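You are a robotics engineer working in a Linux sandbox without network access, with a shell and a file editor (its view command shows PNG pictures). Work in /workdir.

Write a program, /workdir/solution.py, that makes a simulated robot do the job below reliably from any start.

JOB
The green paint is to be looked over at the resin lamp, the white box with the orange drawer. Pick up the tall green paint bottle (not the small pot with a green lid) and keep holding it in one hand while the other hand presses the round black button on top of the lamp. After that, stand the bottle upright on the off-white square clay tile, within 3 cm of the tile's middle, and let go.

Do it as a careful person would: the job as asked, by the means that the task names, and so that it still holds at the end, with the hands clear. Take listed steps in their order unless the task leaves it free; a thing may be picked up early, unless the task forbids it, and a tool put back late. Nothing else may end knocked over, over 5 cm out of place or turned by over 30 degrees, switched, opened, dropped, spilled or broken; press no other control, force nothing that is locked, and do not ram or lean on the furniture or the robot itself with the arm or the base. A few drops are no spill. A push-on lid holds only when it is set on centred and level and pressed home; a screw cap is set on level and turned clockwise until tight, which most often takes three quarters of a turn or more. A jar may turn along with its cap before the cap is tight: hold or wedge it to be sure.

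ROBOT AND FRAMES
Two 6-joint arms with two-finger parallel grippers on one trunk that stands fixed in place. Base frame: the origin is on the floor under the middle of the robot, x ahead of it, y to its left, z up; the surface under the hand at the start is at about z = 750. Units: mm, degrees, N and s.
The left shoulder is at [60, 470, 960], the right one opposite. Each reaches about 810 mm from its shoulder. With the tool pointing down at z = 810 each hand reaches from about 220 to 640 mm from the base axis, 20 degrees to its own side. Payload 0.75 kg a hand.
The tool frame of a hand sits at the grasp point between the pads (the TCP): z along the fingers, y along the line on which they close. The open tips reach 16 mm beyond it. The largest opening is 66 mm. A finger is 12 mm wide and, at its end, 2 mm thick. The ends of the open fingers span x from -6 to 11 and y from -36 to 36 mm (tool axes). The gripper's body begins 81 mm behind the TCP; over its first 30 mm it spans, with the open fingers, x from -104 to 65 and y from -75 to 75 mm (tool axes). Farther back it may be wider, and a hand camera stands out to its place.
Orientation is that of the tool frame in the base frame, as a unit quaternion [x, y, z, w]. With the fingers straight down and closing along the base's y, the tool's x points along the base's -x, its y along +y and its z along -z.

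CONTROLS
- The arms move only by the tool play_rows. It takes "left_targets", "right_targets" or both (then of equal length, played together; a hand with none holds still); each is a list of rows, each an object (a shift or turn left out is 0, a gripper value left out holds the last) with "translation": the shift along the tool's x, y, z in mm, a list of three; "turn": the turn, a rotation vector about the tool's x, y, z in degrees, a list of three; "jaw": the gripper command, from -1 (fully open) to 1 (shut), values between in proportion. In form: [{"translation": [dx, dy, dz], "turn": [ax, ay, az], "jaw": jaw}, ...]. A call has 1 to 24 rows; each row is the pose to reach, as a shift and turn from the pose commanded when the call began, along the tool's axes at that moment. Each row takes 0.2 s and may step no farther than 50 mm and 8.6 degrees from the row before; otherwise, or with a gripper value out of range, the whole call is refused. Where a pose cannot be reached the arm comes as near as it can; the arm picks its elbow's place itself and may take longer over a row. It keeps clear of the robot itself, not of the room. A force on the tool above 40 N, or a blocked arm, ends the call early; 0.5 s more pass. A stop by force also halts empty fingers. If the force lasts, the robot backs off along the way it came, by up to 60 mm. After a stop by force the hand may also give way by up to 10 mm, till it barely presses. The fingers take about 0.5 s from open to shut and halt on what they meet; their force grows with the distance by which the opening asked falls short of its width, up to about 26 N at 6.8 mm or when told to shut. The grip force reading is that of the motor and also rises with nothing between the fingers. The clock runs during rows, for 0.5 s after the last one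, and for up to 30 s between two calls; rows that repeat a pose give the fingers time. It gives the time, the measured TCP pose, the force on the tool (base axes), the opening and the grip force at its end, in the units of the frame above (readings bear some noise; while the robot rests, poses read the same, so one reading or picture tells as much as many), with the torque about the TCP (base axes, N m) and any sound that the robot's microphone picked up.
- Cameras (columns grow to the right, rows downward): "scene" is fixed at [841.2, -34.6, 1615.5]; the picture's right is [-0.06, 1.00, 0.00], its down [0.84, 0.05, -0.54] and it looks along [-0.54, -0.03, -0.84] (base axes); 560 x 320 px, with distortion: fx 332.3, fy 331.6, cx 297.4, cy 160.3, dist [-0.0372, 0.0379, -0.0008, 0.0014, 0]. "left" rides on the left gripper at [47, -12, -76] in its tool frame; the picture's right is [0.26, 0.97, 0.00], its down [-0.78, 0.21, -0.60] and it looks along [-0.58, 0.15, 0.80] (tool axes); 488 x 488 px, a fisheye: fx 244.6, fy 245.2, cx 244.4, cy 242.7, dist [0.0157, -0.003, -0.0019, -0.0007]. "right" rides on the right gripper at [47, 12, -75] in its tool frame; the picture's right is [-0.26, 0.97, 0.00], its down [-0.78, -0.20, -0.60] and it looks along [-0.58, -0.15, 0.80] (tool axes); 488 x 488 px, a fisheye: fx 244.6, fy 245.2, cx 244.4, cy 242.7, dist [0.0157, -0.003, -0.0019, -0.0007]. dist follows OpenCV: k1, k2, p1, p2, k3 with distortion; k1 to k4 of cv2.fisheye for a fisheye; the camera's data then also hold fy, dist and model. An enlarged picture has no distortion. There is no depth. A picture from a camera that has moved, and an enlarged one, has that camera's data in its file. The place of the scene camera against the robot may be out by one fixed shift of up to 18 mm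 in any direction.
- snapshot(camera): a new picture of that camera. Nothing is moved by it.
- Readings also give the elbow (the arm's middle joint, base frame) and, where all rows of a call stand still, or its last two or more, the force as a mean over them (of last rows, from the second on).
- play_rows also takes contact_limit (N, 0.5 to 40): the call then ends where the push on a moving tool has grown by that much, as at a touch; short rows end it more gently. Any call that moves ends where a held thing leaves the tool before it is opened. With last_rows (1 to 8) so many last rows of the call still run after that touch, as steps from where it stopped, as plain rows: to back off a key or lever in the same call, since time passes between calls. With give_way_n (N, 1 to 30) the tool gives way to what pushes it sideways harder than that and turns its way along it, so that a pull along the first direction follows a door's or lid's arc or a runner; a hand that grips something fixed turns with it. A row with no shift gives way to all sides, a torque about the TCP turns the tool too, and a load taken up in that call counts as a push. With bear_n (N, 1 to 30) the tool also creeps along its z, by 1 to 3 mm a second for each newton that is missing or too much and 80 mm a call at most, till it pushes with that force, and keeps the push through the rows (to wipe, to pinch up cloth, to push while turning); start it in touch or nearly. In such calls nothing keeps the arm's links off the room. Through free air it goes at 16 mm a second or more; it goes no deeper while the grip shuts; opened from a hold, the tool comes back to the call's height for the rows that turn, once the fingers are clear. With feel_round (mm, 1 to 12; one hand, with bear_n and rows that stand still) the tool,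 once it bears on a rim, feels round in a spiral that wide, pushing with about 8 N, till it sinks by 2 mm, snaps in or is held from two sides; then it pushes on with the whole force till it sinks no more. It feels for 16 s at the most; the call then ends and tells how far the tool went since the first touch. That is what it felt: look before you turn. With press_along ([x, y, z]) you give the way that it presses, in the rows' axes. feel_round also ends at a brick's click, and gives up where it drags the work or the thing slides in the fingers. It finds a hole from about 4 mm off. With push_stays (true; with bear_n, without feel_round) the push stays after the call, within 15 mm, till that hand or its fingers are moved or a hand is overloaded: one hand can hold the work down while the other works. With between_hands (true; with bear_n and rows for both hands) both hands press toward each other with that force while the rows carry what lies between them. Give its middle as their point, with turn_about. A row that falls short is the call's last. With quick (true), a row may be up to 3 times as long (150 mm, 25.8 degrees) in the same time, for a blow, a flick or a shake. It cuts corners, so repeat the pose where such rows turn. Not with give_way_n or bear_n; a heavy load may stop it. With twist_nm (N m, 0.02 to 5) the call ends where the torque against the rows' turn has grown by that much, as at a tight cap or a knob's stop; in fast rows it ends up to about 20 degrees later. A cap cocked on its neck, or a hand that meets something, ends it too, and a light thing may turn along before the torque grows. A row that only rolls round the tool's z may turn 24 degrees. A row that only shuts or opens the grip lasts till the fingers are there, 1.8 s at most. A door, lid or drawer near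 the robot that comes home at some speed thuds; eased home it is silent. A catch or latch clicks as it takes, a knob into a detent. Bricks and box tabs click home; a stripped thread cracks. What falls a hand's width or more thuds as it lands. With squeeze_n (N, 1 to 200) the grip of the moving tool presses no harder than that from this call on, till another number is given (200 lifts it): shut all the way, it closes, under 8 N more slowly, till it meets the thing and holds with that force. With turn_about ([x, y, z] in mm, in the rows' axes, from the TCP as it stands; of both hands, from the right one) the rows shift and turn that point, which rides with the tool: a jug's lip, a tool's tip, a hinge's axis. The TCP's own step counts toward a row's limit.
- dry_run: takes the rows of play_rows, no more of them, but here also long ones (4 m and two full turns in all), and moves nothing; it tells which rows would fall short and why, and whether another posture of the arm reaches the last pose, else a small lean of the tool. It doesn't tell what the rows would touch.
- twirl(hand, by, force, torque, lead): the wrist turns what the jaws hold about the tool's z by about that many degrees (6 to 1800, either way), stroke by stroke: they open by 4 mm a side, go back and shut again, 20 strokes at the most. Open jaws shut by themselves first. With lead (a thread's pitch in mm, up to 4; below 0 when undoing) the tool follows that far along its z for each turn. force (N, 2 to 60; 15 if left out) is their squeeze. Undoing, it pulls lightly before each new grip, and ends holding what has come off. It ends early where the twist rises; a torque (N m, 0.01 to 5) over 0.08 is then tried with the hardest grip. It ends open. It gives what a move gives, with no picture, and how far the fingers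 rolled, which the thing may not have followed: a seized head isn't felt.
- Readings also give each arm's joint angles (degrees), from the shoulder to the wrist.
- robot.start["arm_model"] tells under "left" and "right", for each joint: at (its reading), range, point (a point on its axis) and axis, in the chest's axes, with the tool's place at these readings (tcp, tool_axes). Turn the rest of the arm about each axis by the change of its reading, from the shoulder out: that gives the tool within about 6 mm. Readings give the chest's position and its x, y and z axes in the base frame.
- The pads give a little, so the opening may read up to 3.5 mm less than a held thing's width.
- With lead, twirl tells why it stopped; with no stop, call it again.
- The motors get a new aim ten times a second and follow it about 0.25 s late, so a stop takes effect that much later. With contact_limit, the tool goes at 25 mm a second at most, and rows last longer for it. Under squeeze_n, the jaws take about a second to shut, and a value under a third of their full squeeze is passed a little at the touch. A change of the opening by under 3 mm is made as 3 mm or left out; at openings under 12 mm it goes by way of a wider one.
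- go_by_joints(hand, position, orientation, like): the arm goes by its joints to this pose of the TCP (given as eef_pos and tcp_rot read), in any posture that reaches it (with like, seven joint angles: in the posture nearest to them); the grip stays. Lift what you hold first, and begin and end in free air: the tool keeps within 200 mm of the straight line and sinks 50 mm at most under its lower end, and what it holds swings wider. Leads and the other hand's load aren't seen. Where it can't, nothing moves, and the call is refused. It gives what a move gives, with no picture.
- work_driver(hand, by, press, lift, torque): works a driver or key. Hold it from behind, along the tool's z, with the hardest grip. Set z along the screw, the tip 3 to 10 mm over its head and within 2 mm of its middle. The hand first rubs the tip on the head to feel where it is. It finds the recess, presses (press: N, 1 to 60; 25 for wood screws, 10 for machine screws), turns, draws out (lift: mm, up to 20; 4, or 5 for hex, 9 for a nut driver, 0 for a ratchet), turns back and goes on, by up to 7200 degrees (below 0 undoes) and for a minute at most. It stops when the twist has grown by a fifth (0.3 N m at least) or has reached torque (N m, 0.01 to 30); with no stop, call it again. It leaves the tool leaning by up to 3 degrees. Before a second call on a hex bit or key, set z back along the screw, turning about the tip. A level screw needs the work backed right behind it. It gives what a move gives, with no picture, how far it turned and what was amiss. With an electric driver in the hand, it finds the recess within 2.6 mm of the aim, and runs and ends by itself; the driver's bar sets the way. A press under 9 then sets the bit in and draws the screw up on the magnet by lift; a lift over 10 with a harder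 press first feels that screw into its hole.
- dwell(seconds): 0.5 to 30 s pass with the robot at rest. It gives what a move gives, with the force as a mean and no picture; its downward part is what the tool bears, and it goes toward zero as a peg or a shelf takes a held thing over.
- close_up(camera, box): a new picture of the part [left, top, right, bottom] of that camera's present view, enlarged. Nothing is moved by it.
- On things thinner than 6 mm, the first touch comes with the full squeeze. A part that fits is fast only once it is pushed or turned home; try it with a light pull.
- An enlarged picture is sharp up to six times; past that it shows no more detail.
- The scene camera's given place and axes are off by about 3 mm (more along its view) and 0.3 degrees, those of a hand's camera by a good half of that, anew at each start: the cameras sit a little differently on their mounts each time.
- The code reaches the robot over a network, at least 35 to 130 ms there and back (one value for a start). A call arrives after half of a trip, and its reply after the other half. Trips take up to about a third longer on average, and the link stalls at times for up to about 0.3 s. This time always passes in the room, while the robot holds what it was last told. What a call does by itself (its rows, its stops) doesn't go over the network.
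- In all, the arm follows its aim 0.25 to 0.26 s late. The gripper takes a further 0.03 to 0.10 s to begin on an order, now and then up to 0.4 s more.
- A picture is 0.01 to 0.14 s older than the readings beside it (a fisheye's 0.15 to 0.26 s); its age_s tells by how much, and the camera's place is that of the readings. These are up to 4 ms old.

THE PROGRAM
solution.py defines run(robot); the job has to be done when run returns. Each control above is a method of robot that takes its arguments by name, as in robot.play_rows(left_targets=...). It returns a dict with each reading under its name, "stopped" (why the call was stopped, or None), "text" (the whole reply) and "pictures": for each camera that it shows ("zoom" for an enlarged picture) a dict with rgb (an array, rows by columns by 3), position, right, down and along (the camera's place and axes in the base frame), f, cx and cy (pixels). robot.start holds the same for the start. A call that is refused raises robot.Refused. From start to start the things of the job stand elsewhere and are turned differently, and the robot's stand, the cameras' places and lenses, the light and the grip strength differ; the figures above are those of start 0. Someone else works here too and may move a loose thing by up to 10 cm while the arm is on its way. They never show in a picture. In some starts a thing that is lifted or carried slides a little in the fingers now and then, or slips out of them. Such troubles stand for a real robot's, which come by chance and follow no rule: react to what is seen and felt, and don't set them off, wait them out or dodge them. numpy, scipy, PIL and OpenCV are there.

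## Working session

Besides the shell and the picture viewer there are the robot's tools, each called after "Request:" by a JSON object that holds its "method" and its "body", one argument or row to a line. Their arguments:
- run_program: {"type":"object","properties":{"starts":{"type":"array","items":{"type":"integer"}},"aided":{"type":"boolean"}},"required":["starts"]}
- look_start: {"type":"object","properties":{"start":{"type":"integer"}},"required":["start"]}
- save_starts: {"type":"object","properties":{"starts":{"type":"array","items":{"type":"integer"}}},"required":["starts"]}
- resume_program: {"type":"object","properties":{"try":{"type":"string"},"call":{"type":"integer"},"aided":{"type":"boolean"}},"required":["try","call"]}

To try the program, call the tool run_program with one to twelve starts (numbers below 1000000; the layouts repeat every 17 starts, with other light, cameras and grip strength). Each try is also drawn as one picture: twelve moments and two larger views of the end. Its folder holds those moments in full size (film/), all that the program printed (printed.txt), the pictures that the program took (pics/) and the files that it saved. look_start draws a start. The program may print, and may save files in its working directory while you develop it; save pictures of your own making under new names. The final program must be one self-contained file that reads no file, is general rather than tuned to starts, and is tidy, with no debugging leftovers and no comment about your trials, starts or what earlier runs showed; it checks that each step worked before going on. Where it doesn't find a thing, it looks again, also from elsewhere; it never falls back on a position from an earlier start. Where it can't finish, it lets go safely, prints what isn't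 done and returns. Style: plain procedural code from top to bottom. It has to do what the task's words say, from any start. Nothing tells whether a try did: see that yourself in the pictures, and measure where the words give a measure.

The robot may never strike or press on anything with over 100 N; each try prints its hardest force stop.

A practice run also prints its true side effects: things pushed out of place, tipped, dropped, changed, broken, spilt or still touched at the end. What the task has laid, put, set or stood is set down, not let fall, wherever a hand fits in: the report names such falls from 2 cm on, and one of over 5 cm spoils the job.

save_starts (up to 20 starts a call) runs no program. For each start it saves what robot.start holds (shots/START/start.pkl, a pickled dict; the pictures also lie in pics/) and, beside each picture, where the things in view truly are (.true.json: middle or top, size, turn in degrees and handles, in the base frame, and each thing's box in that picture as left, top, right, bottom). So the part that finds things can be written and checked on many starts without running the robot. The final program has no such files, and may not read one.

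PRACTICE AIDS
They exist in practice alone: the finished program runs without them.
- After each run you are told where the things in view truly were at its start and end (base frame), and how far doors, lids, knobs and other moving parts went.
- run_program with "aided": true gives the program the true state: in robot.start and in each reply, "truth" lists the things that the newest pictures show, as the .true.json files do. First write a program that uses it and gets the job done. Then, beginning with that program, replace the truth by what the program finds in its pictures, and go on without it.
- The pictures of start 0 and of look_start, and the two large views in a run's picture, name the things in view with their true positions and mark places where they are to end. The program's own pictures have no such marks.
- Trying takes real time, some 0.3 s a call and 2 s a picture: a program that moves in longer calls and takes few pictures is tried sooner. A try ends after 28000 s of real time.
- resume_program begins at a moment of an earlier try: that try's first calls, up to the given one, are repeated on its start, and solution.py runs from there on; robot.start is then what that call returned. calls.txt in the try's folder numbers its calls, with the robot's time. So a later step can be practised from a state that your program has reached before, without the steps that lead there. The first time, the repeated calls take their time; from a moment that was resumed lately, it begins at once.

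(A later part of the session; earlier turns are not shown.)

View /workdir/runs/046_start5002/film.png

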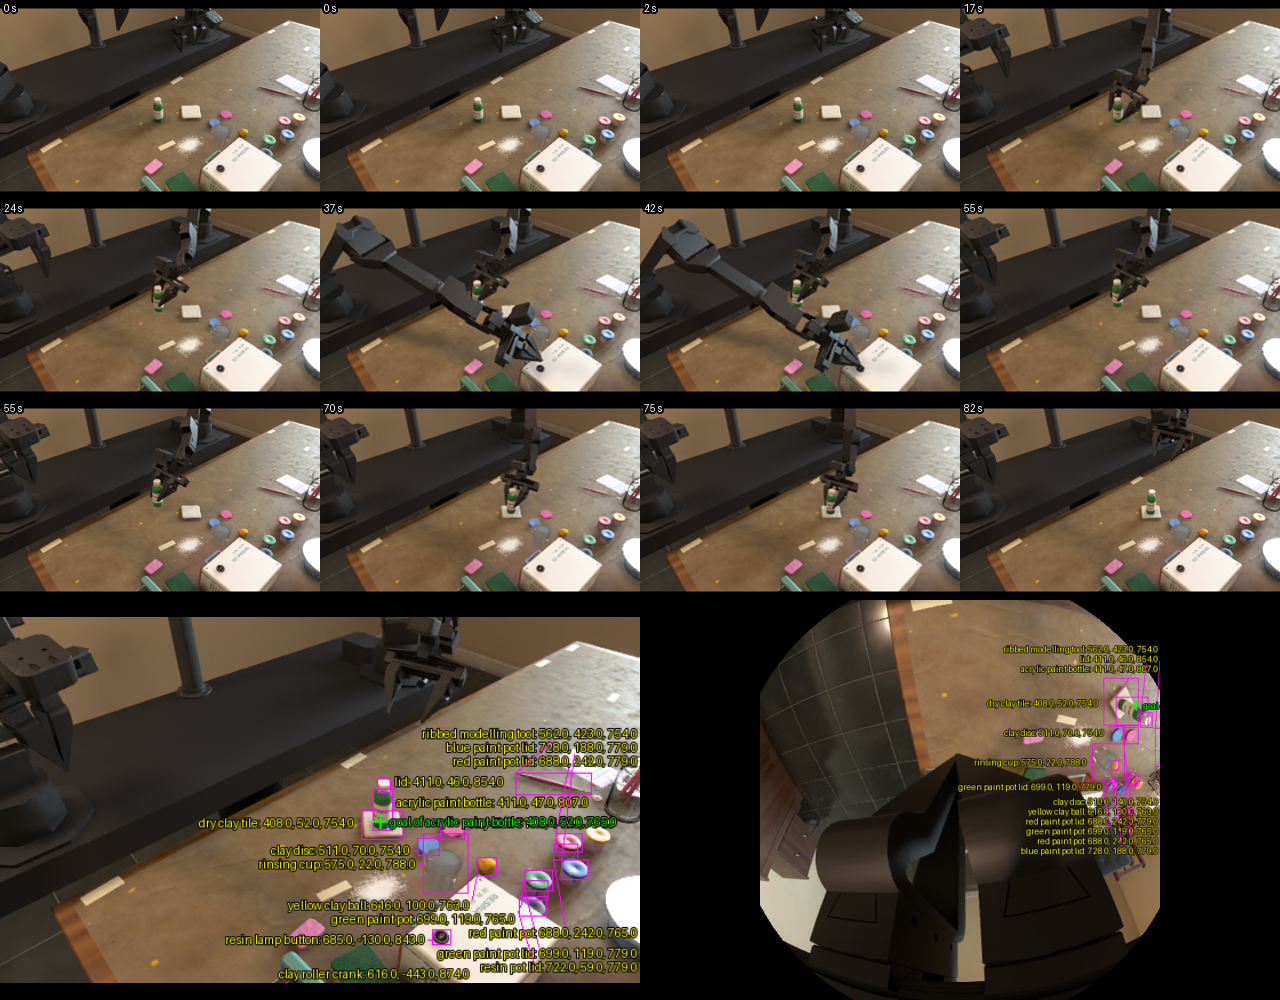

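View /workdir/runs/046_start5011/film.png

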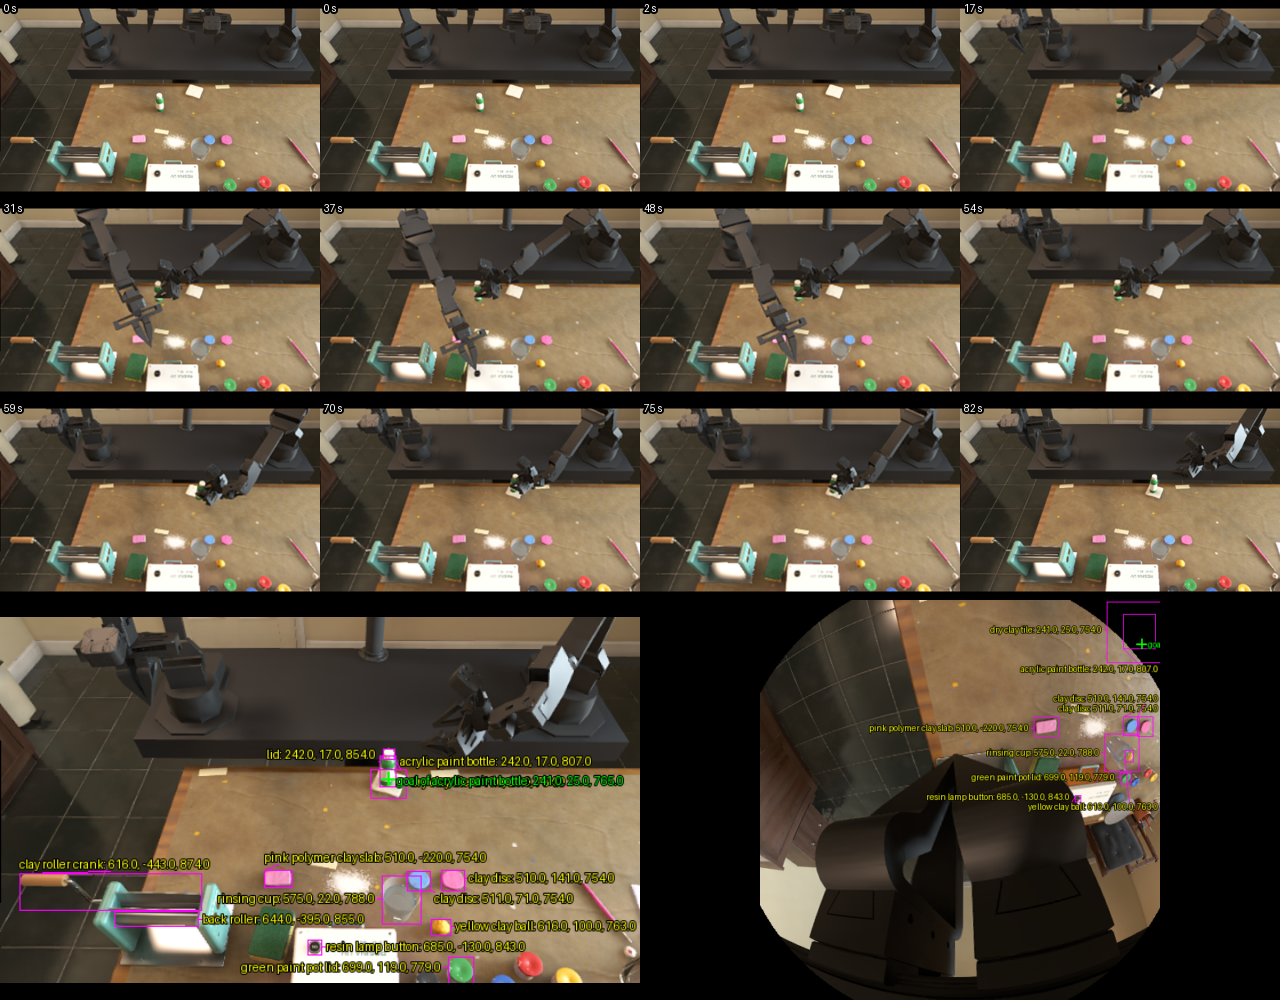

